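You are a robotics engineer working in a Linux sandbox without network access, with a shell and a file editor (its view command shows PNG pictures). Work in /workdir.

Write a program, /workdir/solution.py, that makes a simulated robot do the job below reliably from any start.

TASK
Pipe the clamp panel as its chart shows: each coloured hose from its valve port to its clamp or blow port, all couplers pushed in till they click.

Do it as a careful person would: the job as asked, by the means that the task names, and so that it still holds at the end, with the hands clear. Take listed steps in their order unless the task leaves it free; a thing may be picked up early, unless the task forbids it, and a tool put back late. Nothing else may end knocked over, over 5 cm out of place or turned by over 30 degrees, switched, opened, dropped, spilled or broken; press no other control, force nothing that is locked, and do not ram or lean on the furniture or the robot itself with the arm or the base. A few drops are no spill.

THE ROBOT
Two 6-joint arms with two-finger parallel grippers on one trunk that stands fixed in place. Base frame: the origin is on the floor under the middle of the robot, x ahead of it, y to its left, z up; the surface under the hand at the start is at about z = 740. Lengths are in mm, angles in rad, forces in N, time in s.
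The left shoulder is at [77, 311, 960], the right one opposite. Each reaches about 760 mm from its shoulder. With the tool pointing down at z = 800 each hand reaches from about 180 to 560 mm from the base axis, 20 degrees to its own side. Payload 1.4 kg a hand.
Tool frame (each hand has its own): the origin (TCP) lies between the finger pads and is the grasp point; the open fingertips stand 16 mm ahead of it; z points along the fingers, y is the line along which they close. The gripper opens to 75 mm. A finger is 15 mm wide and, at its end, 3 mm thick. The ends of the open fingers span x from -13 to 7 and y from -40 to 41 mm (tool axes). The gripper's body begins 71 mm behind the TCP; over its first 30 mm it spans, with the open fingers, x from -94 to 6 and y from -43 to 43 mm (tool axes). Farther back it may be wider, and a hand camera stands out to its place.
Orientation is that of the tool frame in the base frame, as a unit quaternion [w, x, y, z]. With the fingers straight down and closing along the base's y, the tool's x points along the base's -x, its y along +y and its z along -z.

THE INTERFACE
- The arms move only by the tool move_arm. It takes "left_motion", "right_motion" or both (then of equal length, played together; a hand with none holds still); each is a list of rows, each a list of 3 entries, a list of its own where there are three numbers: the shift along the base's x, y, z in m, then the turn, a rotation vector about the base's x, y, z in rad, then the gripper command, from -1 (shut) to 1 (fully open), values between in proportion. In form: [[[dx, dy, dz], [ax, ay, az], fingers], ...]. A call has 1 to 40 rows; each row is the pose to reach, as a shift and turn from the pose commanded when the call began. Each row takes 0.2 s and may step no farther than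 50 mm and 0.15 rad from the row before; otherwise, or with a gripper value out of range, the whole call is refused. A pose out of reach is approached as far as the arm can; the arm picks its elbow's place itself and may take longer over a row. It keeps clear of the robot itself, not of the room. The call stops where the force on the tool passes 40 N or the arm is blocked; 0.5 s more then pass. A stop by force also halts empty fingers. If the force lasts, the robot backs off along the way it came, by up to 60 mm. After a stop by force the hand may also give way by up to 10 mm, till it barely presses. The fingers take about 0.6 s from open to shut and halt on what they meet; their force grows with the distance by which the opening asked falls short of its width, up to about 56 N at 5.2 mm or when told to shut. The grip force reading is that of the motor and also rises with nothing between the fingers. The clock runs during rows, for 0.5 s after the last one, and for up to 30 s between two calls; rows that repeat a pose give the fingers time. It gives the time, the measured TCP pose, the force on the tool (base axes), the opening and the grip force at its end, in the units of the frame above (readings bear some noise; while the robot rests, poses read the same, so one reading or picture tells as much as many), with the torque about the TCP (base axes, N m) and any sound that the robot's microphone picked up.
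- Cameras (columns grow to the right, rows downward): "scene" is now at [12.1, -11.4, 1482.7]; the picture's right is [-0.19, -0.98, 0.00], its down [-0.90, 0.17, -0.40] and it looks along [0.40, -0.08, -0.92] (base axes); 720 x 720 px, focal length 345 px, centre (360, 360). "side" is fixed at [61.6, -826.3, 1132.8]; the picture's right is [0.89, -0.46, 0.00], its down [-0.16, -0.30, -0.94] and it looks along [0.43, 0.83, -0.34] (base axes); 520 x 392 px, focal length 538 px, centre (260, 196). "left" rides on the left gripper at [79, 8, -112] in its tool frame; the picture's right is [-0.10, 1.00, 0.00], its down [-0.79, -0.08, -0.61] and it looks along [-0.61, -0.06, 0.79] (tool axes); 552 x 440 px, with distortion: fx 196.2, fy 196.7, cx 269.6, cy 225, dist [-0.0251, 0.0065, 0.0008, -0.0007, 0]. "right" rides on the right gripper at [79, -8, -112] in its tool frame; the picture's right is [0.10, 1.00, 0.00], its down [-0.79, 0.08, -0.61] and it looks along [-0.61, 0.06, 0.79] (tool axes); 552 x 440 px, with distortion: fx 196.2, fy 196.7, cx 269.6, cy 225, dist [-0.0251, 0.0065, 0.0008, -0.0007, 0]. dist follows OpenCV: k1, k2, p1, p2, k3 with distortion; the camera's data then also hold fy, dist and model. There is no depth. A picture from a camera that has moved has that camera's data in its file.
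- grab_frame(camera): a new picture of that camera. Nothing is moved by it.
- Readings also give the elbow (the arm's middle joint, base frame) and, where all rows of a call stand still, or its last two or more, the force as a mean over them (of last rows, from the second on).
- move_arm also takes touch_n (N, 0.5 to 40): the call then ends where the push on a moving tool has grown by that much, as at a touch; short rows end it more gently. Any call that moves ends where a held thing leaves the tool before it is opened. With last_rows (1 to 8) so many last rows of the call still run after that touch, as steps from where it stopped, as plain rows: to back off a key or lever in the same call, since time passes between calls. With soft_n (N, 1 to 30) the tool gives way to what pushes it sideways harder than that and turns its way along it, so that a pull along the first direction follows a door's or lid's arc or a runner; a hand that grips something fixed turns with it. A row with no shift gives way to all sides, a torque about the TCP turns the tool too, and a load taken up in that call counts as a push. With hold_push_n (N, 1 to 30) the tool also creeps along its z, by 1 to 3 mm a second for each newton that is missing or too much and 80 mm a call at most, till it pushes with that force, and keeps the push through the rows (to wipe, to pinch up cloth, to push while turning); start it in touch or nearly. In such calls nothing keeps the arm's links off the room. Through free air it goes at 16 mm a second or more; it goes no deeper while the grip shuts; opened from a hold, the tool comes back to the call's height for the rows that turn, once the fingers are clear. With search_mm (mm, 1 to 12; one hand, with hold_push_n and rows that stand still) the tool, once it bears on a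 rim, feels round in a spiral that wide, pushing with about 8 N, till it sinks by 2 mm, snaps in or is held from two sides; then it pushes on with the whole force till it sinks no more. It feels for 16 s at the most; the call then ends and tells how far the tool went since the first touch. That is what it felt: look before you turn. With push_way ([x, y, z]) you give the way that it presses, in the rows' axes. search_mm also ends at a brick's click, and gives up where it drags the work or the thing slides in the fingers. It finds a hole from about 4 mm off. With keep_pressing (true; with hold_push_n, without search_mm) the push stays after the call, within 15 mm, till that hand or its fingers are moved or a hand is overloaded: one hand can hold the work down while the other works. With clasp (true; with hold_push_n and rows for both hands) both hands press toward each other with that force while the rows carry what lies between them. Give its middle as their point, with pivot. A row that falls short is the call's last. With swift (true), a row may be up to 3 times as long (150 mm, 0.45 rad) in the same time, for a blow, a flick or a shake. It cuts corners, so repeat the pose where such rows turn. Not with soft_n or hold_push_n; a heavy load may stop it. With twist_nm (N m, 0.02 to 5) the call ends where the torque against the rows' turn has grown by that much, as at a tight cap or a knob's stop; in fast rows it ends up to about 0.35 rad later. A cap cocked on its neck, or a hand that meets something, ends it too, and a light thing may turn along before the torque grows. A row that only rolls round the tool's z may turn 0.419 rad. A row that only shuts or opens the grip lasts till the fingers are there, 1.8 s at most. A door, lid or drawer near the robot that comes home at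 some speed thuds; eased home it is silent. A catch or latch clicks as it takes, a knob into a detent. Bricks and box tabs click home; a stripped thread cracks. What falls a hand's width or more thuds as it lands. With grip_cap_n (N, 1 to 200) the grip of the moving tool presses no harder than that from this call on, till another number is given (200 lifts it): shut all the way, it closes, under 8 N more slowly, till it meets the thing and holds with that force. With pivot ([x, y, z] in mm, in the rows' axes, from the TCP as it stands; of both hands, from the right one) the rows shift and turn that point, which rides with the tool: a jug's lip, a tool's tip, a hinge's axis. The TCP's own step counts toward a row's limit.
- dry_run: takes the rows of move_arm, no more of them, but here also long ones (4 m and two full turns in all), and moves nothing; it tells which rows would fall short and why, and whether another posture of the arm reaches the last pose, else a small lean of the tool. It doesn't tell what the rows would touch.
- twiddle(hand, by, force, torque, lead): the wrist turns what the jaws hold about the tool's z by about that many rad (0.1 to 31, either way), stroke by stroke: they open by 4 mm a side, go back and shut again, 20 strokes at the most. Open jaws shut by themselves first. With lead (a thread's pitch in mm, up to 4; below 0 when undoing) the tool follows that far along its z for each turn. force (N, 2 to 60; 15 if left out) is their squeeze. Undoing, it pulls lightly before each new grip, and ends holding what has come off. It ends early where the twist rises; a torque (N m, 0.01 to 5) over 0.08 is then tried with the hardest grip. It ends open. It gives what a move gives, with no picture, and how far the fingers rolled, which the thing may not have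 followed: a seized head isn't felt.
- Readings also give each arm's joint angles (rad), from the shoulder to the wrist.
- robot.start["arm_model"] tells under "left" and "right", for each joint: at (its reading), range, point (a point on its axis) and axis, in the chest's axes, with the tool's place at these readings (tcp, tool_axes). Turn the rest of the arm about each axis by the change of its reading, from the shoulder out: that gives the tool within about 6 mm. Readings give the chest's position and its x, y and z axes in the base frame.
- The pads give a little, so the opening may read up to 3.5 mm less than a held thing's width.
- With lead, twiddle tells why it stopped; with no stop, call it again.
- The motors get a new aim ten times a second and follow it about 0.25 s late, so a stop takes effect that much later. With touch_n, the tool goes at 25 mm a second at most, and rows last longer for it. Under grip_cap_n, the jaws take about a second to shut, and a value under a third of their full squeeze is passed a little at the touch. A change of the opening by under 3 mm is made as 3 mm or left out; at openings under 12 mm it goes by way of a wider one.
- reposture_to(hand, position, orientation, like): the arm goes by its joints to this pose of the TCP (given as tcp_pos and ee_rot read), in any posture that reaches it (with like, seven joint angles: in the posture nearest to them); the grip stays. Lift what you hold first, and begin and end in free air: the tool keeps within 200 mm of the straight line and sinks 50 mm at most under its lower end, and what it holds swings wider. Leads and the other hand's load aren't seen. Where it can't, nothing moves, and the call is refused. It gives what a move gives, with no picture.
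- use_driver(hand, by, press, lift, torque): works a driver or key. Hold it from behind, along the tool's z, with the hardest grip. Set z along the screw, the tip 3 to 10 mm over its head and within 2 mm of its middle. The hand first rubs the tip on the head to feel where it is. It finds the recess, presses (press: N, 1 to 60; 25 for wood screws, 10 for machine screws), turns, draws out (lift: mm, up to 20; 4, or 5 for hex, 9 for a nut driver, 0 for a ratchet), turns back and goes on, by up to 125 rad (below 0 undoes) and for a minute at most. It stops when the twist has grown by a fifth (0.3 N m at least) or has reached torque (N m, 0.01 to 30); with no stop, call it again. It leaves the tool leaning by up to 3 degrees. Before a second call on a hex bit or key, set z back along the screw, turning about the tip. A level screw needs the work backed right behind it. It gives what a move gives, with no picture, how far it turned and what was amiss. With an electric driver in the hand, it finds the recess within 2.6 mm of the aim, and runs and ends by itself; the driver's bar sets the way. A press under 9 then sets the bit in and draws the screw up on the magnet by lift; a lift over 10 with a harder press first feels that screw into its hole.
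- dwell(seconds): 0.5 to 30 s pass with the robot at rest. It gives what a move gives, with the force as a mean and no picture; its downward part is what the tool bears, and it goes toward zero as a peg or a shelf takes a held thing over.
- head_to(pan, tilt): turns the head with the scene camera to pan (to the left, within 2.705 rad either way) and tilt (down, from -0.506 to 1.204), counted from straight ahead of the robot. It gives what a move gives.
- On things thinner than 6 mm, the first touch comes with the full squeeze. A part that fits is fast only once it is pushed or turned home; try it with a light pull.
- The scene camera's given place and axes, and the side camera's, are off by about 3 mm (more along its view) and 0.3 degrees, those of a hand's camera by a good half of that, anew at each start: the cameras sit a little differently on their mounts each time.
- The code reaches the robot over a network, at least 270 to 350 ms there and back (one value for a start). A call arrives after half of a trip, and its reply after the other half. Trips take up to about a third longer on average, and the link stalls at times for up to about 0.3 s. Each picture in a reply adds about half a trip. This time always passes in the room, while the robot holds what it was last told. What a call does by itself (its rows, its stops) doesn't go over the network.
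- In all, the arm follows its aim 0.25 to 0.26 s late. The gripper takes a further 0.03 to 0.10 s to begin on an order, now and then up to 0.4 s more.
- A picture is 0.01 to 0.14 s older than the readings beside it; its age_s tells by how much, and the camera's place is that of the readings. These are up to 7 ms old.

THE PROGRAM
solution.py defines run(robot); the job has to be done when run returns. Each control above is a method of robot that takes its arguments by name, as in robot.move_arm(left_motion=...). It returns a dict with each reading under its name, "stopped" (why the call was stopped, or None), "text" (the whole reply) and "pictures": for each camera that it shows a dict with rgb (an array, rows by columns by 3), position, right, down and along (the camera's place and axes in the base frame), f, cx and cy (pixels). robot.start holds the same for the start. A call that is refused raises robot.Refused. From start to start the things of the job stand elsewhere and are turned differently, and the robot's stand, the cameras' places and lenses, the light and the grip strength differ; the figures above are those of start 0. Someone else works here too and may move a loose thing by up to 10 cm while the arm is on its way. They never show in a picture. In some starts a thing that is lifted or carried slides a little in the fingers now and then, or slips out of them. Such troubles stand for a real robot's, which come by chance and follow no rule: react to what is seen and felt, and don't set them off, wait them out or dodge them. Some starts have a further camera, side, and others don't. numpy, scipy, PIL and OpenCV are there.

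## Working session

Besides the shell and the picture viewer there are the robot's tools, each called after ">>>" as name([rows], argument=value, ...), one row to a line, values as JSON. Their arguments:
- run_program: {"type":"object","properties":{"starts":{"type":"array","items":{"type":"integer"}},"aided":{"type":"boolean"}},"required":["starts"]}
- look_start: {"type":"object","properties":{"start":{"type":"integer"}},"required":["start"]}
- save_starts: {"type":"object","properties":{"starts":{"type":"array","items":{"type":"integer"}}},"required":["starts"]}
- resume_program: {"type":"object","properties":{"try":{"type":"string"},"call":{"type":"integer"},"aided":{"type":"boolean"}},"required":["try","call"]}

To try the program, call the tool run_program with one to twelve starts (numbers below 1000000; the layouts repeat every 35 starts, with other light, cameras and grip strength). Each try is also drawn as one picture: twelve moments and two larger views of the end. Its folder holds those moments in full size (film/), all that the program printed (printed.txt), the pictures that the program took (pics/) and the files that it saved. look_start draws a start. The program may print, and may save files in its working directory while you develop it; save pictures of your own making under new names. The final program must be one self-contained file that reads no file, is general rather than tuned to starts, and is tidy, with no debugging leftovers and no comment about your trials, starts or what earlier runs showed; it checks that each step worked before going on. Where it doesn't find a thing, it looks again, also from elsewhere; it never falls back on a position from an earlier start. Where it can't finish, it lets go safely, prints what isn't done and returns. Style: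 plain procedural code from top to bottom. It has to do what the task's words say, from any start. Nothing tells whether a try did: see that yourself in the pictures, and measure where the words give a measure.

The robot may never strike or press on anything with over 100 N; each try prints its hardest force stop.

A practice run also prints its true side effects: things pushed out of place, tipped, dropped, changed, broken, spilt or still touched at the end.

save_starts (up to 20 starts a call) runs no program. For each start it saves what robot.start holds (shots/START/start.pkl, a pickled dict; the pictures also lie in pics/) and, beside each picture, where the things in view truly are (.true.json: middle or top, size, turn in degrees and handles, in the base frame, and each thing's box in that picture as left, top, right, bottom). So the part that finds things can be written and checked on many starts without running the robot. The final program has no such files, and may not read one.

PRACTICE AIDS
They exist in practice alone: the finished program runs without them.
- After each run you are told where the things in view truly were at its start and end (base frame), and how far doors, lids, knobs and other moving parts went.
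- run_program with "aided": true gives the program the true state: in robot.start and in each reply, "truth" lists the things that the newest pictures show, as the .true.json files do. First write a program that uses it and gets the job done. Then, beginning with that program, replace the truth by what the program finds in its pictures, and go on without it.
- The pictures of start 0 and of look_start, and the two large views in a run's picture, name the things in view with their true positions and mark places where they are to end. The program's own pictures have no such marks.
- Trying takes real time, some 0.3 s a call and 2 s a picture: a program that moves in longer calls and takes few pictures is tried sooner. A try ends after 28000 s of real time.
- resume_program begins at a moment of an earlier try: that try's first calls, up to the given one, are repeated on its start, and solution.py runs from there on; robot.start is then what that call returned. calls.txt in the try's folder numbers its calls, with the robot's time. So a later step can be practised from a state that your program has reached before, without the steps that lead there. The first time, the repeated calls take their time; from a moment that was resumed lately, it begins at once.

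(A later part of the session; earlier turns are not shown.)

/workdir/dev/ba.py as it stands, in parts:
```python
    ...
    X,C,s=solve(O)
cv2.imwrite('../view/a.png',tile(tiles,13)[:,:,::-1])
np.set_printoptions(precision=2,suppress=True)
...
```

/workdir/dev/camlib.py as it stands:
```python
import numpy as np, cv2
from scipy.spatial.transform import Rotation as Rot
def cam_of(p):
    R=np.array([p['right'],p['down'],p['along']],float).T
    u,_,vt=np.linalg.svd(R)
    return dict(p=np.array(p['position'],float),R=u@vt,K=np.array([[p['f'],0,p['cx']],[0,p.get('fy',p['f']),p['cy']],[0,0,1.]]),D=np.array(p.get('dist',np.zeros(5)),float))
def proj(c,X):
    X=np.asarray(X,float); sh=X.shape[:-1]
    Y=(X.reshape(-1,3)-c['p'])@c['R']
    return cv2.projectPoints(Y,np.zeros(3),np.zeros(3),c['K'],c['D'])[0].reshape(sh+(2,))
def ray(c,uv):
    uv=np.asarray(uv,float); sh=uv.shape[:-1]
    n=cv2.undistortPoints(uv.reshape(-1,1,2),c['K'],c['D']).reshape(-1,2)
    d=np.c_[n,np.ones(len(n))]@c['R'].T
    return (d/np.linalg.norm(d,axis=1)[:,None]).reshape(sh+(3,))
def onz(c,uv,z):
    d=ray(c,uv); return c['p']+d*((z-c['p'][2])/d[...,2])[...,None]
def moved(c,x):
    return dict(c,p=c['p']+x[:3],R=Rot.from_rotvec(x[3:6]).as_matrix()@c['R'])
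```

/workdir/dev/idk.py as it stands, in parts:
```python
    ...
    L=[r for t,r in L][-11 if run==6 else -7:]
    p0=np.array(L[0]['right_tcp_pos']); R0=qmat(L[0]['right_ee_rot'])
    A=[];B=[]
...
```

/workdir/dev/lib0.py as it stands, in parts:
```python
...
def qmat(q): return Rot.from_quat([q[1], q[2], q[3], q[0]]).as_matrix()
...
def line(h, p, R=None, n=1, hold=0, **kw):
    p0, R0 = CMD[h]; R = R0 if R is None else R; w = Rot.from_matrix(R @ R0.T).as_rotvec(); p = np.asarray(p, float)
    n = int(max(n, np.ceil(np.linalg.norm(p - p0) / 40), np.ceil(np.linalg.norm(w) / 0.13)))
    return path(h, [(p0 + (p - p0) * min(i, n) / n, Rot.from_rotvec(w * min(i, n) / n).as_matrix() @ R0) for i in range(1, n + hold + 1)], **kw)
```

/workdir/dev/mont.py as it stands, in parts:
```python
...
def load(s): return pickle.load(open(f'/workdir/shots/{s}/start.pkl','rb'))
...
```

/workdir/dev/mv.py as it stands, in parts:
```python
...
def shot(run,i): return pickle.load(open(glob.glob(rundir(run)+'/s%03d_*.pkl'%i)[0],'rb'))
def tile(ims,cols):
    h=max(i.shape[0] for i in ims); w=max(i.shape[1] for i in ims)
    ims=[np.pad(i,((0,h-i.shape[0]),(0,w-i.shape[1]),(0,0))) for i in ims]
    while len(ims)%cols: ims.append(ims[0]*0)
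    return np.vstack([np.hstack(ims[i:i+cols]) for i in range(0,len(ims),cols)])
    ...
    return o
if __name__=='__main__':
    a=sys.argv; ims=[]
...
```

>>> run_program(starts=[12,26,19], aided=true)

```text
start 12: the program ran to its end; ended at 200 s after 125 calls; force stops 0; side effects: none; picture: runs/011_start12/film.png
truly, at the start (base frame, mm): red air hose middle [371.0, -314.0, 745.0]; red coupler middle [505.0, -354.0, 748.0], turned -108.0 degrees; red coupler middle [239.0, -267.0, 748.0], turned -108.0 degrees; blue air hose middle [387.0, 180.0, 745.0]; blue coupler middle [527.0, 166.0, 748.0], turned -94.0 degrees; blue coupler middle [247.0, 186.0, 748.0], turned -94.0 degrees; yellow air hose middle [378.0, -236.0, 745.0]; yellow coupler middle [515.0, -267.0, 748.0], turned -104.0 degrees; yellow coupler middle [244.0, -197.0, 748.0], turned -104.0 degrees; green air hose middle [459.0, 300.0, 745.0]; green coupler middle [598.0, 285.0, 748.0], turned -95.0 degrees; green coupler middle [319.0, 307.0, 748.0], turned -95.0 degrees; black air hose middle [453.0, 245.0, 745.0]; black coupler middle [593.0, 228.0, 748.0], turned -95.0 degrees; black coupler middle [314.0, 252.0, 748.0], turned -95.0 degrees; black knurled nut middle [290.0, -455.0, 748.0], turned -90.0 degrees
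truly, at the end (base frame, mm): red air hose middle [371.0, -314.0, 745.0]; red coupler middle [505.0, -354.0, 748.0], turned -108.0 degrees; red coupler middle [239.0, -267.0, 748.0], turned -108.0 degrees; blue air hose middle [387.0, 180.0, 745.0]; blue coupler middle [527.0, 166.0, 748.0], turned -94.0 degrees; blue coupler middle [247.0, 186.0, 748.0], turned -94.0 degrees; yellow air hose middle [378.0, -236.0, 745.0]; yellow coupler middle [515.0, -267.0, 748.0], turned -104.0 degrees; yellow coupler middle [244.0, -197.0, 748.0], turned -104.0 degrees; green air hose middle [459.0, 300.0, 745.0]; green coupler middle [319.0, 307.0, 748.0], turned -95.0 degrees; black air hose middle [453.0, 245.0, 745.0]; black coupler middle [593.0, 228.0, 748.0], turned -95.0 degrees; black coupler middle [314.0, 252.0, 748.0], turned -95.0 degrees; geared spindle middle [306.0, -535.0, 780.0], turned -90.0 degrees; black knurled nut middle [290.0, -455.0, 748.0], turned -90.0 degrees
-0.4] F [-4.8, 3.8, -1.4] None t 119.1
goto left [360.6  93.1 902.1] err [ 1.3  0.3 -1.2] [0.5 0.1 0.3] F [-0.7, 0.7, 0.4] None t 122.2
goto left [354.6  69.  938.9] err [-0.8 -0.9 -0.1] [-0.4  0.1 -0.5] F [-0.2, 0.3, -1.4] None t 124.5
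goto left [356.5  92.5 967.6] err [0.1 2.3 0.2] [0.2 0.4 0.8] F [-3.4, 0.8, -0.5] None t 126.8
goto left [301.  -50.4 972. ] err [-0.3 -1.5  0.8] [-0.2  0.3 -0.5] F [-4.8, 7.7, -2.8] None t 129.8
goto left [383.6  39.5 891.2] err [ 0.3  1.3 -1.7] [ 0.6 -0.3  0. ] F [3.4, -2.4, -0.5] None t 132.7
goto left [341.6 -22.1 902.7] err [-1.8 -1.9  0.4] [-0.4  0.9  0.1] F [2.0, -2.2, 0.2] None t 135.4
goto left [343.4  86.2 960.6] err [ 1.5 -0.  -0. ] [ 0.7 -0.4 -0.4] F [0.9, -0.1, -0.7] None t 139.1
goto left [350.9  58.6 924.6] err [0.1 0.7 0.8] [0.2 0.2 0.5] F [0.2, -1.9, 1.2] None t 141.5
goto left [344.5  53.5 989.9] err [ 0.5  0.2 -0.7] [ 0.1  0.1 -0.3] F [5.4, -2.5, 2.1] None t 145.5
goto left [306.8 -62.1 966.6] err [-0.9 -0.8  1.5] [-0.4  0.1 -0.4] F [-2.5, 2.7, 0.8] None t 148.1
goto left [367.4   3.4 922.2] err [-0.   1.2 -0.8] [0.6 0.2 0.4] F [-3.0, 0.8, -1.3] None t 150.7
goto left [334.9  49.8 887.7] err [ 1.  -1.2 -0.4] [-0.2  0.1 -0.3] F [4.7, -0.9, 0.8] None t 153.5
goto left [344.4 -11.2 977.2] err [-0.4  0.6  0.7] [ 0.  -0.2  0.1] F [-3.8, 4.7, -3.2] None t 156.0
goto left [314.4 -58.8 903.9] err [-0. -0. -1.] [-0.   0.   0.2] F [4.5, -8.2, 0.4] None t 159.4
goto left [339.5 -30.4 944.3] err [-0.6 -0.3 -0.7] [-0.   0.  -0.2] F [0.1, -0.3, -1.1] None t 163.1
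goto left [341.4  57.7 897.1] err [ 0.1 -0.3  0.9] [-0.1 -0.1  0.5] F [-2.1, 0.1, -2.2] None t 166.3
goto left [351.9 -60.8 891.4] err [-0.6  0.2  0.3] [-0.2  0.1 -0.1] F [-3.0, 3.1, -0.5] None t 169.2
goto left [ 250.  430. 1000.] err [ 1.2 -0.5  0.1] [0.  0.1 0. ] F [-4.5, -2.0, -2.8] None t 174.3
goto right [350 -60 900] err [-0.2  0.5  1. ] [0.1 0.2 0. ] F [-5.7, -4.8, -1.3] None t 178.0
goto left [350 100 960] err [-1.3  1.5 -0.6] [ 0.2  0.2 -0.1] F [-5.2, 0.0, -1.5] None t 183.8
goto left [ 300  100 1020] err [ 1.6 -1.4  0.4] [-0.3 -0.6 -0.5] F [-1.3, 1.9, -4.2] None t 186.3
goto left [420 120 900] err [-1.7  0.7 -0.1] [0.4 0.8 0.2] F [-4.2, 1.3, 0.3] None t 189.0
goto right [ 300 -430 1000] err [ 0.8 -0.4 -1. ] [-0.6  0.1 -0.1] F [-4.0, 2.8, -3.0] None t 193.0
goto right [ 300 -430 1000] err [-0.1  0.3 -0.3] [-0.1  0.5 -0.4] F [3.6, -1.6, 2.4] None t 197.3
goto right [ 300 -430 1000] err [-0.6 -0.3 -0.3] [-0.3 -0.   0.1] F [2.7, -1.4, 0.9] None t 199.5

start 26: the program ran to its end; ended at 186 s after 125 calls; force stops 0; side effects: none; picture: runs/011_start26/film.png
truly, at the start (base frame, mm): red air hose middle [408.0, -283.0, 745.0]; red coupler middle [548.0, -287.0, 748.0], turned -93.0 degrees; red coupler middle [269.0, -271.0, 748.0], turned -93.0 degrees; blue air hose middle [340.0, 194.0, 745.0]; blue coupler middle [480.0, 202.0, 748.0], turned -85.0 degrees; blue coupler middle [201.0, 178.0, 748.0], turned -85.0 degrees; yellow air hose middle [379.0, -187.0, 745.0]; yellow coupler middle [519.0, -181.0, 748.0], turned -89.0 degrees; yellow coupler middle [239.0, -185.0, 748.0], turned -89.0 degrees; green air hose middle [426.0, 308.0, 745.0]; green coupler middle [566.0, 305.0, 748.0], turned -89.0 degrees; green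 coupler middle [286.0, 302.0, 748.0], turned -89.0 degrees; black air hose middle [460.0, 232.0, 745.0]; black coupler middle [599.0, 225.0, 748.0], turned -91.0 degrees; black coupler middle [320.0, 231.0, 748.0], turned -91.0 degrees; black knurled nut middle [290.0, -455.0, 748.0], turned -90.0 degrees
truly, at the end (base frame, mm): red air hose middle [408.0, -283.0, 745.0]; red coupler middle [548.0, -287.0, 748.0], turned -93.0 degrees; red coupler middle [269.0, -271.0, 748.0], turned -93.0 degrees; blue air hose middle [340.0, 194.0, 745.0]; blue coupler middle [480.0, 202.0, 748.0], turned -85.0 degrees; blue coupler middle [201.0, 178.0, 748.0], turned -85.0 degrees; yellow air hose middle [379.0, -187.0, 745.0]; yellow coupler middle [519.0, -181.0, 748.0], turned -89.0 degrees; yellow coupler middle [239.0, -185.0, 748.0], turned -89.0 degrees; green air hose middle [426.0, 308.0, 745.0]; green coupler middle [566.0, 305.0, 748.0], turned -89.0 degrees; green coupler middle [286.0, 302.0, 748.0], turned -89.0 degrees; black air hose middle [460.0, 232.0, 745.0]; black coupler middle [599.0, 225.0, 748.0], turned -91.0 degrees; black coupler middle [320.0, 231.0, 748.0], turned -91.0 degrees; geared spindle middle [306.0, -535.0, 780.0], turned -90.0 degrees
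1, -2.0] None t 110.3
goto left [360.6  93.1 902.1] err [ 0.3  2.  -1.5] [0.7 0.4 0.8] F [3.2, -0.3, -0.6] None t 113.1
goto left [354.6  69.  938.9] err [ 0.2 -1.1  1.4] [-0.5 -0.2 -0.4] F [2.9, -2.5, 1.4] None t 115.2
goto left [356.5  92.5 967.6] err [ 1.2 -0.3  1.1] [ 0.3 -0.2  0.1] F [-3.8, 1.4, -0.8] None t 117.2
goto left [301.  -50.4 972. ] err [-0.3  1.8 -0.9] [-0.2  0.  -0.2] F [-3.0, 3.6, -2.1] None t 120.2
goto left [383.6  39.5 891.2] err [-0.3 -0.4  1. ] [ 0.1  0.3 -0.1] F [4.7, -1.0, 1.2] None t 122.9
goto left [341.6 -22.1 902.7] err [-1.5 -1.3 -2.1] [-0.2  0.6  0.3] F [-1.2, 0.4, -1.5] None t 125.3
goto left [343.4  86.2 960.6] err [ 2.1 -0.  -0.2] [ 0.5 -0.4 -0.4] F [4.8, -2.6, 0.5] None t 128.8
goto left [350.9  58.6 924.6] err [-0.7  1.   1.3] [0.2 0.4 0.6] F [-2.5, -0.1, -0.3] None t 130.9
goto left [344.5  53.5 989.9] err [ 0.1 -0.2 -1.2] [ 0.   0.2 -0.4] F [-3.1, 1.6, -2.3] None t 134.6
goto left [306.8 -62.1 966.6] err [-0.4 -1.   0.5] [-0.2  0.1 -0.5] F [-2.0, 2.4, -0.6] None t 137.0
goto left [367.4   3.4 922.2] err [-0.3  0.8  1.5] [ 0.5 -0.2  0.5] F [-0.9, -0.6, 0.2] None t 139.5
goto left [334.9  49.8 887.7] err [-0.1 -0.1 -1.8] [-0.5  0.1 -0.2] F [2.3, -1.7, -0.7] None t 142.2
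goto left [344.4 -11.2 977.2] err [-0.1  0.7  0.4] [ 0.1 -0.1 -0.3] F [-0.6, 0.8, 0.0] None t 144.5
goto left [314.4 -58.8 903.9] err [-0.7 -1.5  0.8] [-0.6 -0.1  0.5] F [-2.3, 5.2, -0.6] None t 147.6
goto left [339.5 -30.4 944.3] err [ 1.   0.5 -1.2] [ 0.7  0.4 -0.4] F [0.8, -1.4, -0.5] None t 151.1
goto left [341.4  57.7 897.1] err [-0.3  0.4  0.2] [-0.2  0.3  0.7] F [3.4, -0.6, -0.8] None t 153.9
goto left [351.9 -60.8 891.4] err [ 0.5 -1.4  1.4] [-0.4  0.1 -0.1] F [-4.2, 3.1, -0.6] None t 156.6
goto left [ 250.  430. 1000.] err [-0.8  1.1 -2. ] [-0.3  0.  -0.2] F [-3.6, -1.8, -2.4] None t 161.5
goto right [350 -60 900] err [-1.2  0.8  0.3] [0.3 0.1 0.1] F [-5.8, -3.9, -1.1] None t 165.2
goto left [350 100 960] err [-0.4 -0.2  1.1] [ 0.4 -0.   0.5] F [-2.5, 0.3, -1.1] None t 170.5
goto left [ 300  100 1020] err [ 1.  -0.5 -0.7] [-0.4 -0.2 -0.4] F [2.9, -0.7, 1.7] None t 172.9
goto left [420 120 900] err [-2.3  0.9 -2.2] [0.4 0.1 0. ] F [-4.6, 0.3, -0.1] None t 175.4
goto right [ 300 -430 1000] err [ 0.2 -0.5 -0.1] [-0.8  0.3 -0.5] F [-5.5, 2.1, -3.1] None t 179.3
goto right [ 300 -430 1000] err [-0.1 -0.3 -0.6] [0.1 0.3 0. ] F [0.3, -0.3, -0.2] None t 183.4
goto right [ 300 -430 1000] err [-0.4 -0.7  0.6] [0.  0.  0.2] F [1.5, -0.9, 1.1] None t 185.5

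start 19: the program ran to its end; ended at 196 s after 125 calls; force stops 0; side effects: none; picture: runs/011_start19/film.png
truly, at the start (base frame, mm): red air hose middle [375.0, -274.0, 745.0]; red coupler middle [513.0, -254.0, 748.0], turned -83.0 degrees; red coupler middle [235.0, -286.0, 748.0], turned -83.0 degrees; blue air hose middle [391.0, 161.0, 745.0]; blue coupler middle [529.0, 135.0, 748.0], turned -99.0 degrees; blue coupler middle [252.0, 178.0, 748.0], turned -99.0 degrees; yellow air hose middle [366.0, -201.0, 745.0]; yellow coupler middle [506.0, -207.0, 748.0], turned -94.0 degrees; yellow coupler middle [226.0, -186.0, 748.0], turned -94.0 degrees; green air hose middle [401.0, 305.0, 745.0]; green coupler middle [541.0, 309.0, 748.0], turned -87.0 degrees; green coupler middle [262.0, 293.0, 748.0], turned -87.0 degrees; black air hose middle [367.0, 247.0, 745.0]; black coupler middle [507.0, 251.0, 748.0], turned -87.0 degrees; black coupler middle [227.0, 234.0, 748.0], turned -87.0 degrees
truly, at the end (base frame, mm): red air hose middle [375.0, -274.0, 745.0]; red coupler middle [513.0, -254.0, 748.0], turned -83.0 degrees; red coupler middle [235.0, -286.0, 748.0], turned -83.0 degrees; blue air hose middle [391.0, 161.0, 745.0]; blue coupler middle [529.0, 135.0, 748.0], turned -99.0 degrees; blue coupler middle [252.0, 178.0, 748.0], turned -99.0 degrees; yellow air hose middle [366.0, -201.0, 745.0]; yellow coupler middle [506.0, -207.0, 748.0], turned -94.0 degrees; yellow coupler middle [226.0, -186.0, 748.0], turned -94.0 degrees; green air hose middle [401.0, 305.0, 745.0]; green coupler middle [541.0, 309.0, 748.0], turned -87.0 degrees; green coupler middle [262.0, 293.0, 748.0], turned -87.0 degrees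; black air hose middle [367.0, 247.0, 745.0]; black coupler middle [507.0, 251.0, 748.0], turned -87.0 degrees; black coupler middle [227.0, 234.0, 748.0], turned -87.0 degrees; geared spindle middle [306.0, -535.0, 780.0], turned -90.0 degrees
.9, -2.1] None t 116.6
goto left [360.6  93.1 902.1] err [-0.2  2.5  0. ] [ 0.2 -0.4  0.5] F [6.1, -0.3, 0.1] None t 119.8
goto left [354.6  69.  938.9] err [-0.3 -1.   2. ] [-0.1  0.3 -0.2] F [-2.2, 1.2, -1.7] None t 122.0
goto left [356.5  92.5 967.6] err [ 1.1  0.2 -1.7] [ 0.4 -0.3  0.3] F [-3.4, 0.6, -0.8] None t 124.2
goto left [301.  -50.4 972. ] err [ 0.9  0.7 -0.1] [-0.8  0.6 -0.3] F [-1.9, 4.1, -2.8] None t 127.2
goto left [383.6  39.5 891.2] err [-0.5  0.3 -1.2] [ 0.6 -0.1  0.2] F [-0.9, 1.0, -0.8] None t 130.1
goto left [341.6 -22.1 902.7] err [-0.5 -2.4  0.3] [ 0.1  0.7 -0. ] F [2.1, -2.4, 1.1] None t 132.7
goto left [343.4  86.2 960.6] err [-0.1  0.1  0.6] [ 0.4 -0.4 -0.1] F [-2.3, 0.4, -1.3] None t 136.3
goto left [350.9  58.6 924.6] err [-0.5  0.2  1.1] [0.4 0.1 0.2] F [-2.1, 1.1, -0.7] None t 138.6
goto left [344.5  53.5 989.9] err [ 2.   1.2 -2.2] [-0.1  0.3 -0.3] F [-3.4, 1.8, -2.0] None t 142.4
goto left [306.8 -62.1 966.6] err [-1.  -0.1  2.4] [-0.3 -0.3 -0.2] F [1.5, -1.0, 2.6] None t 145.0
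goto left [367.4   3.4 922.2] err [-0.3 -0.9 -1. ] [0.3 0.1 0. ] F [-0.8, 0.8, 1.7] None t 147.6
goto left [334.9  49.8 887.7] err [ 0.6  0.  -0.4] [-0.2  0.3  0. ] F [4.4, -2.9, -0.9] None t 150.4
goto left [344.4 -11.2 977.2] err [-1.7  0.3  2.2] [-0.   0.1 -0.2] F [-2.3, 2.8, -2.4] None t 152.8
goto left [314.4 -58.8 903.9] err [ 1.2  0.2 -1.6] [-0.3 -0.4  0.1] F [-3.7, 5.6, -1.4] None t 156.0
goto left [339.5 -30.4 944.3] err [ 0.1  0.6 -2.1] [ 0.2  0.6 -0.3] F [0.1, -0.1, -0.3] None t 159.7
goto left [341.4  57.7 897.1] err [-0.5 -1.2  1.3] [-0.4 -0.   0.3] F [-0.8, -1.2, -1.3] None t 162.7
goto left [351.9 -60.8 891.4] err [-0.3 -0.3  0.9] [-0.1  0.1 -0.1] F [-4.0, 3.5, -0.7] None t 165.5
goto left [ 250.  430. 1000.] err [-0.2  0.8 -1.3] [0.5 0.  0.1] F [-2.3, -1.1, -1.7] None t 170.5
goto right [350 -60 900] err [-0.6  0.9 -0.1] [0.3 0.5 0.1] F [-7.4, -4.8, -1.8] None t 174.2
goto left [350 100 960] err [0.3 0.9 2.9] [0.2 0.1 0.1] F [-2.2, 0.3, 1.0] None t 179.7
goto left [ 300  100 1020] err [ 0.5 -2.1 -2.6] [ 0.3 -0.3 -0.4] F [0.9, 0.2, -1.1] None t 182.1
goto left [420 120 900] err [-0.3  1.1 -0.3] [-0.3  0.3 -0. ] F [-5.5, -0.3, -0.8] None t 184.7
goto right [ 300 -430 1000] err [-1.3 -2.  -0.6] [-0.4 -0.1 -0.3] F [-5.3, 3.1, -3.2] None t 188.7
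goto right [ 300 -430 1000] err [-0.3  0.2 -0.4] [-0.2  0.  -0.1] F [3.6, -1.7, 2.4] None t 193.0
goto right [ 300 -430 1000] err [ 0.4 -0.1  0.2] [ 0.2  0.1 -0.1] F [0.6, -0.1, 0.0] None t 195.2
```

```bash
cd /workdir/dev; ls ../runs; python3 mv.py 11 53-61 3 1
```

```text
003_start12
004_start12
005_start12
006_start12
007_start12
008_start12
009_start12
010_start12
011_start12
011_start19
011_start26
```

View /workdir/view/a.png

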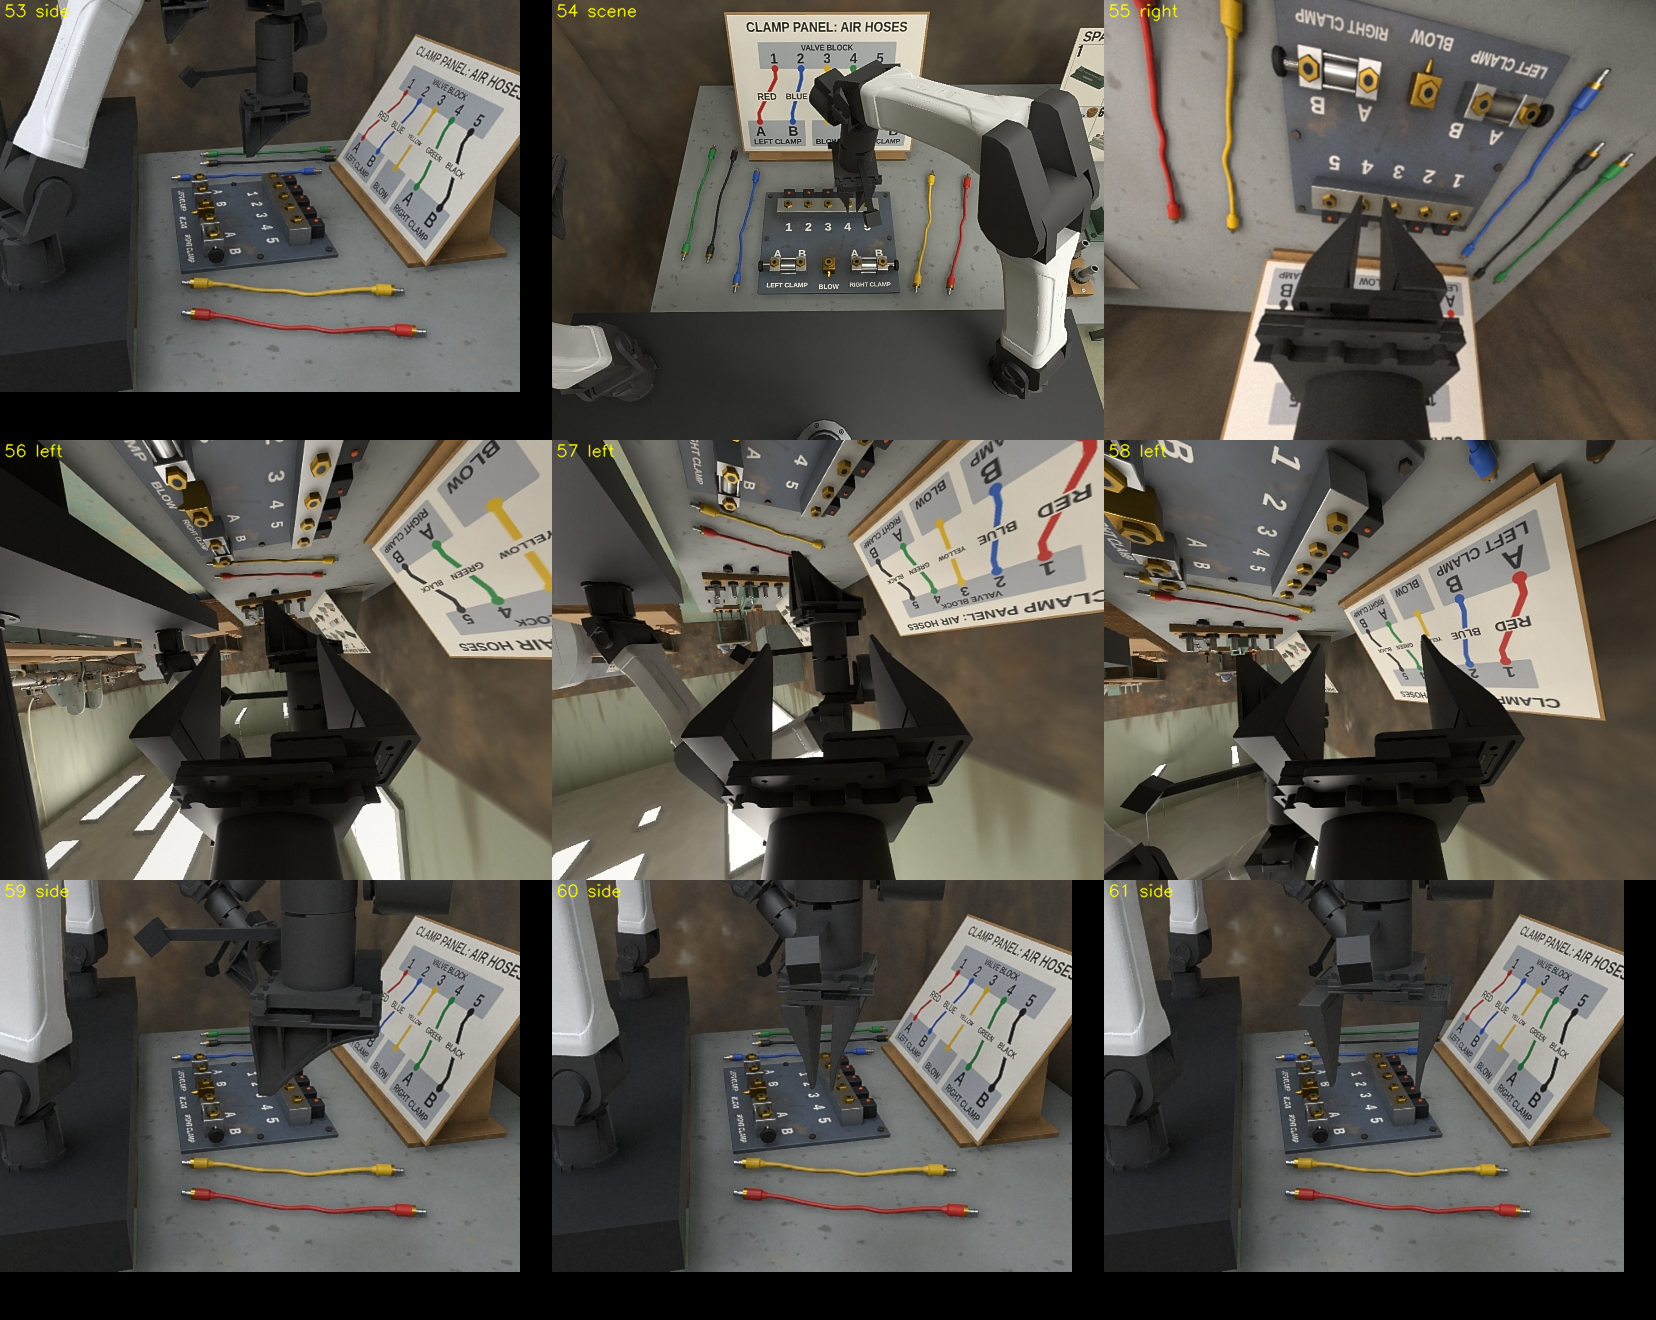

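```bash
cd /workdir/dev; sed -i "s|def rundir(n): .*|def rundir(n):\n    n=str(n); r,_,s=n.partition('.')\n    return sorted(glob.glob('/workdir/runs/%03d_start%s'%(int(r),s or '*')))[0]|" mv.py; cat > rect.py <<'E'
from camlib import *
from mv import *
from lib0 import qmat
def rect(c,rgb,O,U,V,ur,vr,s=3,gamma=0.55,grid=20):
    u=np.arange(ur[0],ur[1],1/s); v=np.arange(vr[0],vr[1],1/s)
    G=np.asarray(O,float)+u[None,:,None]*np.asarray(U,float)+v[:,None,None]*np.asarray(V,float)
    m=proj(c,G).astype(np.float32); t=cv2.remap(rgb,m[...,0],m[...,1],cv2.INTER_CUBIC)
    t=(255*(t/255.)**gamma).astype(np.uint8)
    if grid:
        o=t.copy()
        for a in range(-1000,1000,grid):
            x=int((a-ur[0])*s); cv2.line(o,(x,0),(x,5000),(0,255,0)); y=int((a-vr[0])*s); cv2.line(o,(0,y),(5000,y),(0,255,0))
        t=cv2.addWeighted(t,.75,o,.25,0)
        for a in range(-1000,1000,grid):
            cv2.putText(t,str(a),(int((a-ur[0])*s),10),0,.35,(255,255,0)); cv2.putText(t,str(a),(0,int((a-vr[0])*s)),0,.35,(255,255,0))
    return t
if __name__=='__main__':
    ims=[]
    for i,ax,off in ((59,0,8),(60,1,5),(61,1,5)):
        d=shot(11,i); c=cam_of(d['pic']); p=np.array(d['r']['right_tcp_pos']); R=qmat(d['r']['right_ee_rot'])
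        print(R.T@(c['p']-p))
        O=p+(R[:,1]*-off if ax==0 else R[:,0]*off)
        ims.append(rect(c,d['pic']['rgb'],O,R[:,ax],R[:,2],(-130,120) if ax==0 else (-70,70),(-160,40)))
    d=shot(5,4); c=cam_of(d['pic']); p=np.array(d['r']['right_tcp_pos']); R=qmat(d['r']['right_ee_rot'])
    a=rect(c,d['pic']['rgb'],p,R[:,0],R[:,2],(-130,120),(-300,40),s=2)
    X,C,O=pickle.load(open('ba.pkl','rb'))
    b=rect(C[0],shot(3,0)['pic']['rgb'],[0,0,893],[0,-1,0],[-1,0,0],(-420,420),(-200,140),s=1.3,grid=40)
    cv2.imwrite('../view/a.png',tile([np.hstack(ims),np.hstack([a,np.pad(b,((0,a.shape[0]-b.shape[0]),(0,0),(0,0)))])],1)[:,:,::-1])
E
python3 rect.py
```

```text
[-108.55072637 -419.10301721 -202.18054003]
[ 417.84014042 -110.55039301 -204.03148692]
[ 417.64797816 -108.6918136  -203.95888309]
```

View /workdir/view/a.png

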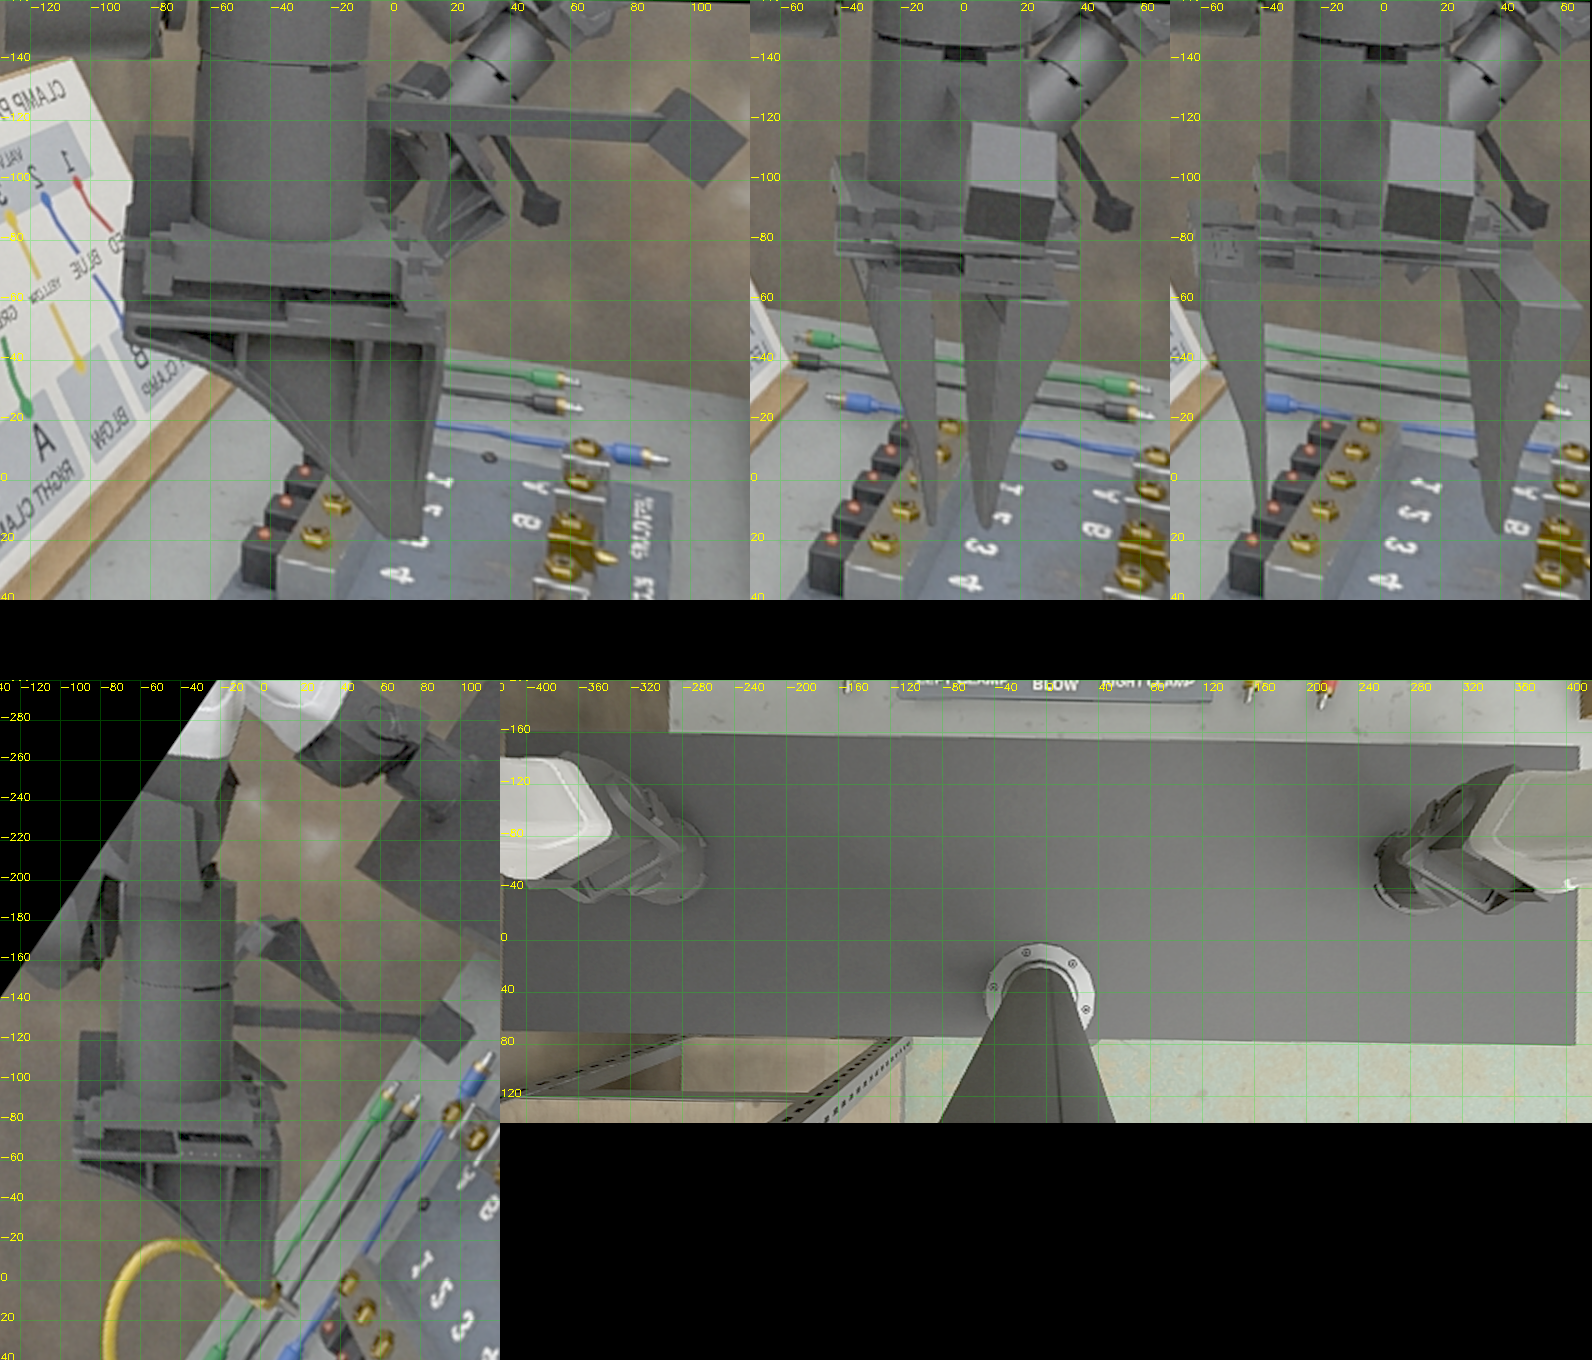

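```bash
cd /workdir/dev; cat > pan1.py <<'E'
from rect import *
from scipy.optimize import least_squares
X,C,O=pickle.load(open('ba.pkl','rb'))
def model(x): return np.array([(x[0],y,47.6) for y in (90,45,0,-45,-90)]+[(-x[0],y,x[3]) for y in (x[1],x[2],0,-x[2],-x[1])])
C={i:dict(c,p=c['p']-[349,-9,740]) for i,c in C.items()}
def f(x):
    M=model(x); cs={i:moved(C[i],x[4+6*i:10+6*i]) for i in C}
    return np.concatenate([(proj(cs[i],M[k])-uv)/.3 for i,k,uv in O]+[x[4+6*i:10+6*i]/[20,20,20,.1,.1,.1] for i in C])
s=least_squares(f,np.r_[70,112,58,50,np.zeros(72)],loss='soft_l1',x_scale='jac'); print(s.x[:4])
C={i:moved(C[i],s.x[4+6*i:10+6*i]) for i in C}
pickle.dump(C,open('ba2.pkl','wb'))
P={i:shot(3,i)['pic']['rgb'] for i in C}
for z in (2,3,4,5,6,7,8):
    T=[rect(C[i],P[i],[0,0,z],[0,-1,0],[-1,0,0],(-60,60),(-42,-8),s=3,gamma=1,grid=0).min(2).astype(float) for i in (1,2,3,4,7,8,9,10)]
    T=[(t-t.mean())/t.std() for t in T]; print(z,np.mean(T,0).std())
a=rect(C[3],P[3],[0,0,5],[0,-1,0],[-1,0,0],(0,170),(-145,145),s=3,gamma=.8,grid=10)
b=rect(C[9],P[9],[0,0,5],[0,-1,0],[-1,0,0],(-170,0),(-145,145),s=3,gamma=.8,grid=10)
c=rect(C[9],P[9],[0,0,41],[0,-1,0],[-1,0,0],(-170,30),(-145,145),s=3,gamma=.8,grid=10)
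cv2.imwrite('../view/a.png',np.hstack([b,a,c])[:,:,::-1])
E
python3 pan1.py; fc-list | grep -i -E "liberation|arial" | head -3; python3 -c "import PIL; print(PIL.__version__)"; pip list 2>/dev/null | head -40
```

```text
[ 70.06937881 111.9631297   57.85793988  49.49123108]
2 0.7320740710740067
3 0.7614828786495658
4 0.7977021804047564
5 0.8402144697396987
6 0.8852818207410538
7 0.9263318274274681
8 0.9551636445895824
12.3.0bash: fc-list: command not found
```

View /workdir/view/a.png

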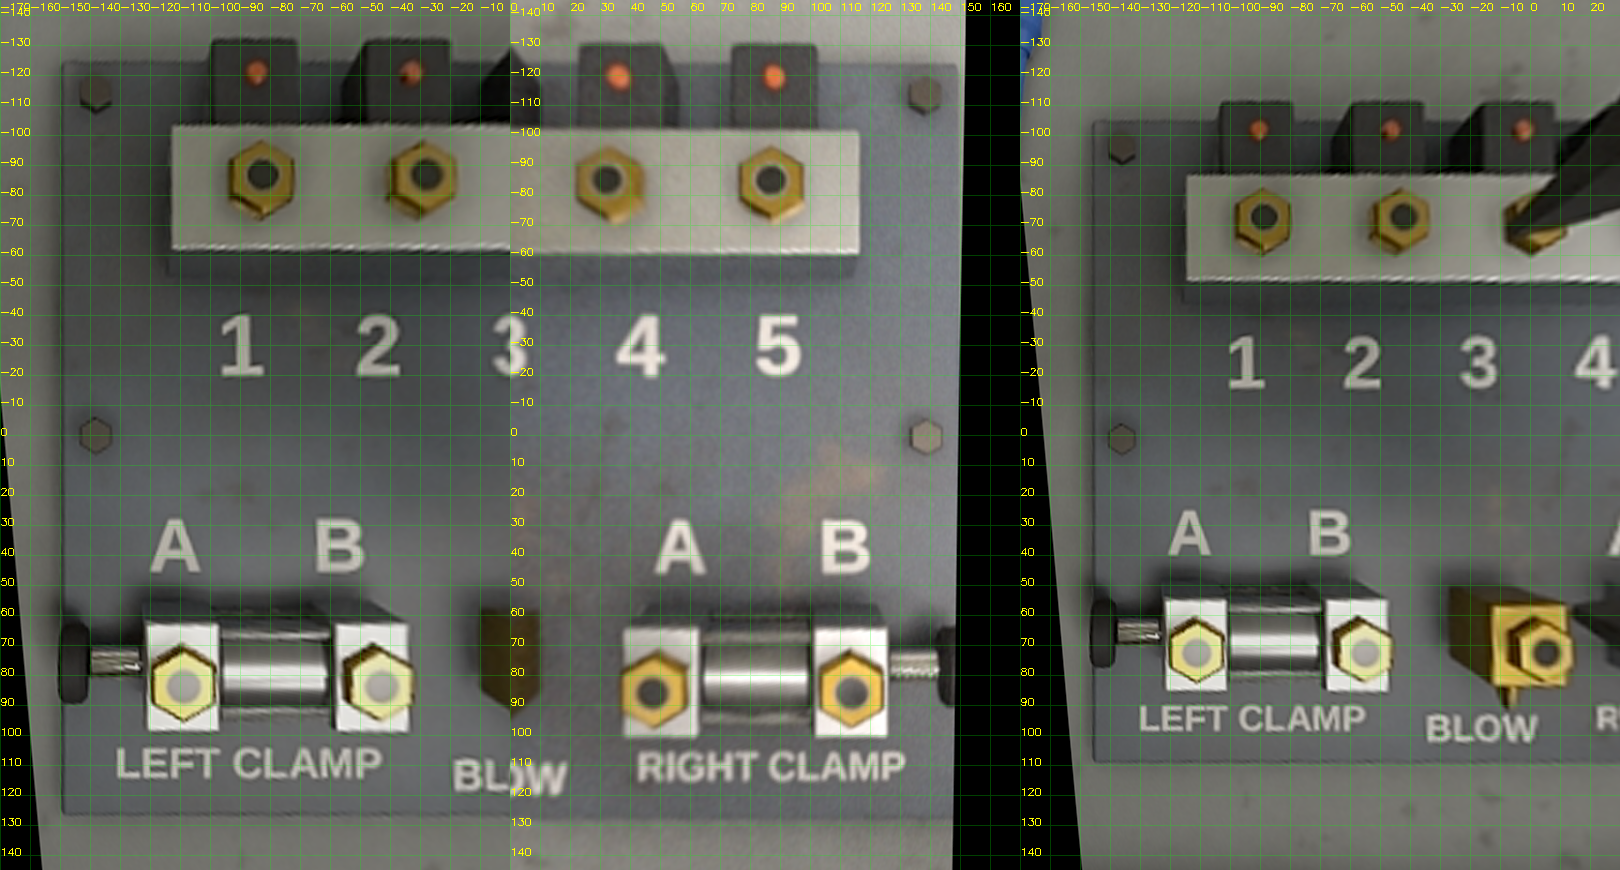

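```bash
cd /workdir/dev; cat > pan2.py <<'E'
from rect import *
from scipy import ndimage as ndi
C=pickle.load(open('ba2.pkl','rb'))
P={i:shot(3,i)['pic']['rgb'] for i in C}
def scan(name,zs,ur,vr,views,ch=lambda t:t.min(2)):
    o=[]
    for z in zs:
        T=[ch(rect(C[i],P[i],[0,0,z],[0,-1,0],[-1,0,0],ur,vr,s=3,gamma=1,grid=0).astype(float)) for i in views]
        T=[(t-t.mean())/t.std() for t in T]; o.append(np.mean(T,0).std())
    print(name,zs[np.argmax(o)],max(o)); return zs[np.argmax(o)]
z=scan('plate',np.arange(5,13,.25),(-60,60),(-42,-8),(1,2,3,4,7,8,9,10))
zl=scan('led',np.arange(30,50,.25),(35,55),(-112,-92),(2,3,4,5,8,9),lambda t:t[...,0]-t[...,1])
T=np.mean([rect(C[i],P[i],[0,0,zl],[0,-1,0],[-1,0,0],(35,55),(-112,-92),s=4,gamma=1,grid=0).astype(float) for i in (2,3,4,5,8,9)],0); T=np.clip(T[...,0]-T[...,1]-30,0,None); print(np.array(ndi.center_of_mass(T))/4+[-112,35])
for name,ur,vr,views in [('1',(-102,-78),(-44,-14),(9,7,8)),('2',(-57,-33),(-44,-14),(9,7,8,10)),('3',(-12,12),(-44,-14),(9,4,8,10)),('4',(33,57),(-44,-14),(3,4,2,10)),('5',(78,102),(-44,-14),(3,2,1)),
  ('A',(-124,-100),(24,50),(9,7)),('B',(-70,-46),(24,50),(9,8,10)),('A',(46,70),(24,50),(3,2)),('B',(100,124),(24,50),(3,2)),
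  ('LEFT',(-136,-94),(100,121),(9,7)),('CLAMP',(-94,-38),(100,121),(9,7)),('BLOW',(-25,25),(103,122),(9,7,3,1,10)),('RIGHT',(38,83),(100,121),(3,1)),('CLAMP',(83,137),(100,121),(3,1))]:
    T=np.mean([rect(C[i],P[i],[0,0,z],[0,-1,0],[-1,0,0],ur,vr,s=10,gamma=1,grid=0).min(2).astype(float) for i in views],0)
    m=T>(np.percentile(T,30)+np.percentile(T,97))/2; v,u=np.nonzero(m)
    print(name,'y',-(u.min()/10+ur[0]),-(u.max()/10+ur[0]),'x',-(v.min()/10+vr[0]),-(v.max()/10+vr[0]),'stroke',2*np.percentile(ndi.distance_transform_edt(m)[m],97)/10)
ims=[rect(C[6],P[6],[0,-115,0],[1,0,0],[0,0,-1],(30,130),(-70,10),s=5,gamma=.6,grid=10),
rect(C[5],P[5],[0,-12,0],[1,0,0],[0,0,-1],(-120,-20),(-70,10),s=5,gamma=.6,grid=10),
rect(C[10],P[10],[0,0,49.5],[0,-1,0],[-1,0,0],(-80,20),(30,110),s=5,gamma=.9,grid=10)]
cv2.imwrite('../view/a.png',np.hstack(ims)[:,:,::-1])
E
python3 pan2.py
```

```text
plate 9.0 0.9646072502472747
led 38.75 0.7916553376058942
[-102.96353897   45.4324472 ]
1 y 96.7 83.3 x 39.3 19.6 stroke 4.0
2 y 52.2 38.5 x 39.2 19.6 stroke 3.687817782917155
3 y 7.3 -6.399999999999999 x 39.3 19.7 stroke 3.671511950137164
4 y -36.7 -52.5 x 39.5 19.5 stroke 4.706163451605984
5 y -82.7 -96.8 x 39.6 19.9 stroke 4.17612260356422
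A y 119.9 104.2 x -27.6 -44.6 stroke 3.417601498127012
B y 65.3 50.3 x -27.8 -44.6 stroke 3.49857113690718
A y -49.7 -65.2 x -27.5 -44.7 stroke 4.019950248448356
B y -104.2 -119.4 x -27.7 -44.6 stroke 3.8
LEFT y 131.1 97.5 x -102.6 -112.3 stroke 2.2
CLAMP y 92.8 44.6 x -102.5 -112.3 stroke 2.4
BLOW y 21.1 -21.4 x -106.2 -116.5 stroke 3.0
RIGHT y -44.0 -82.7 x -103.1 -112.7 stroke 2.690724809414742
CLAMP y -86.7 -131.1 x -103.0 -112.4 stroke 2.80713376952364
```

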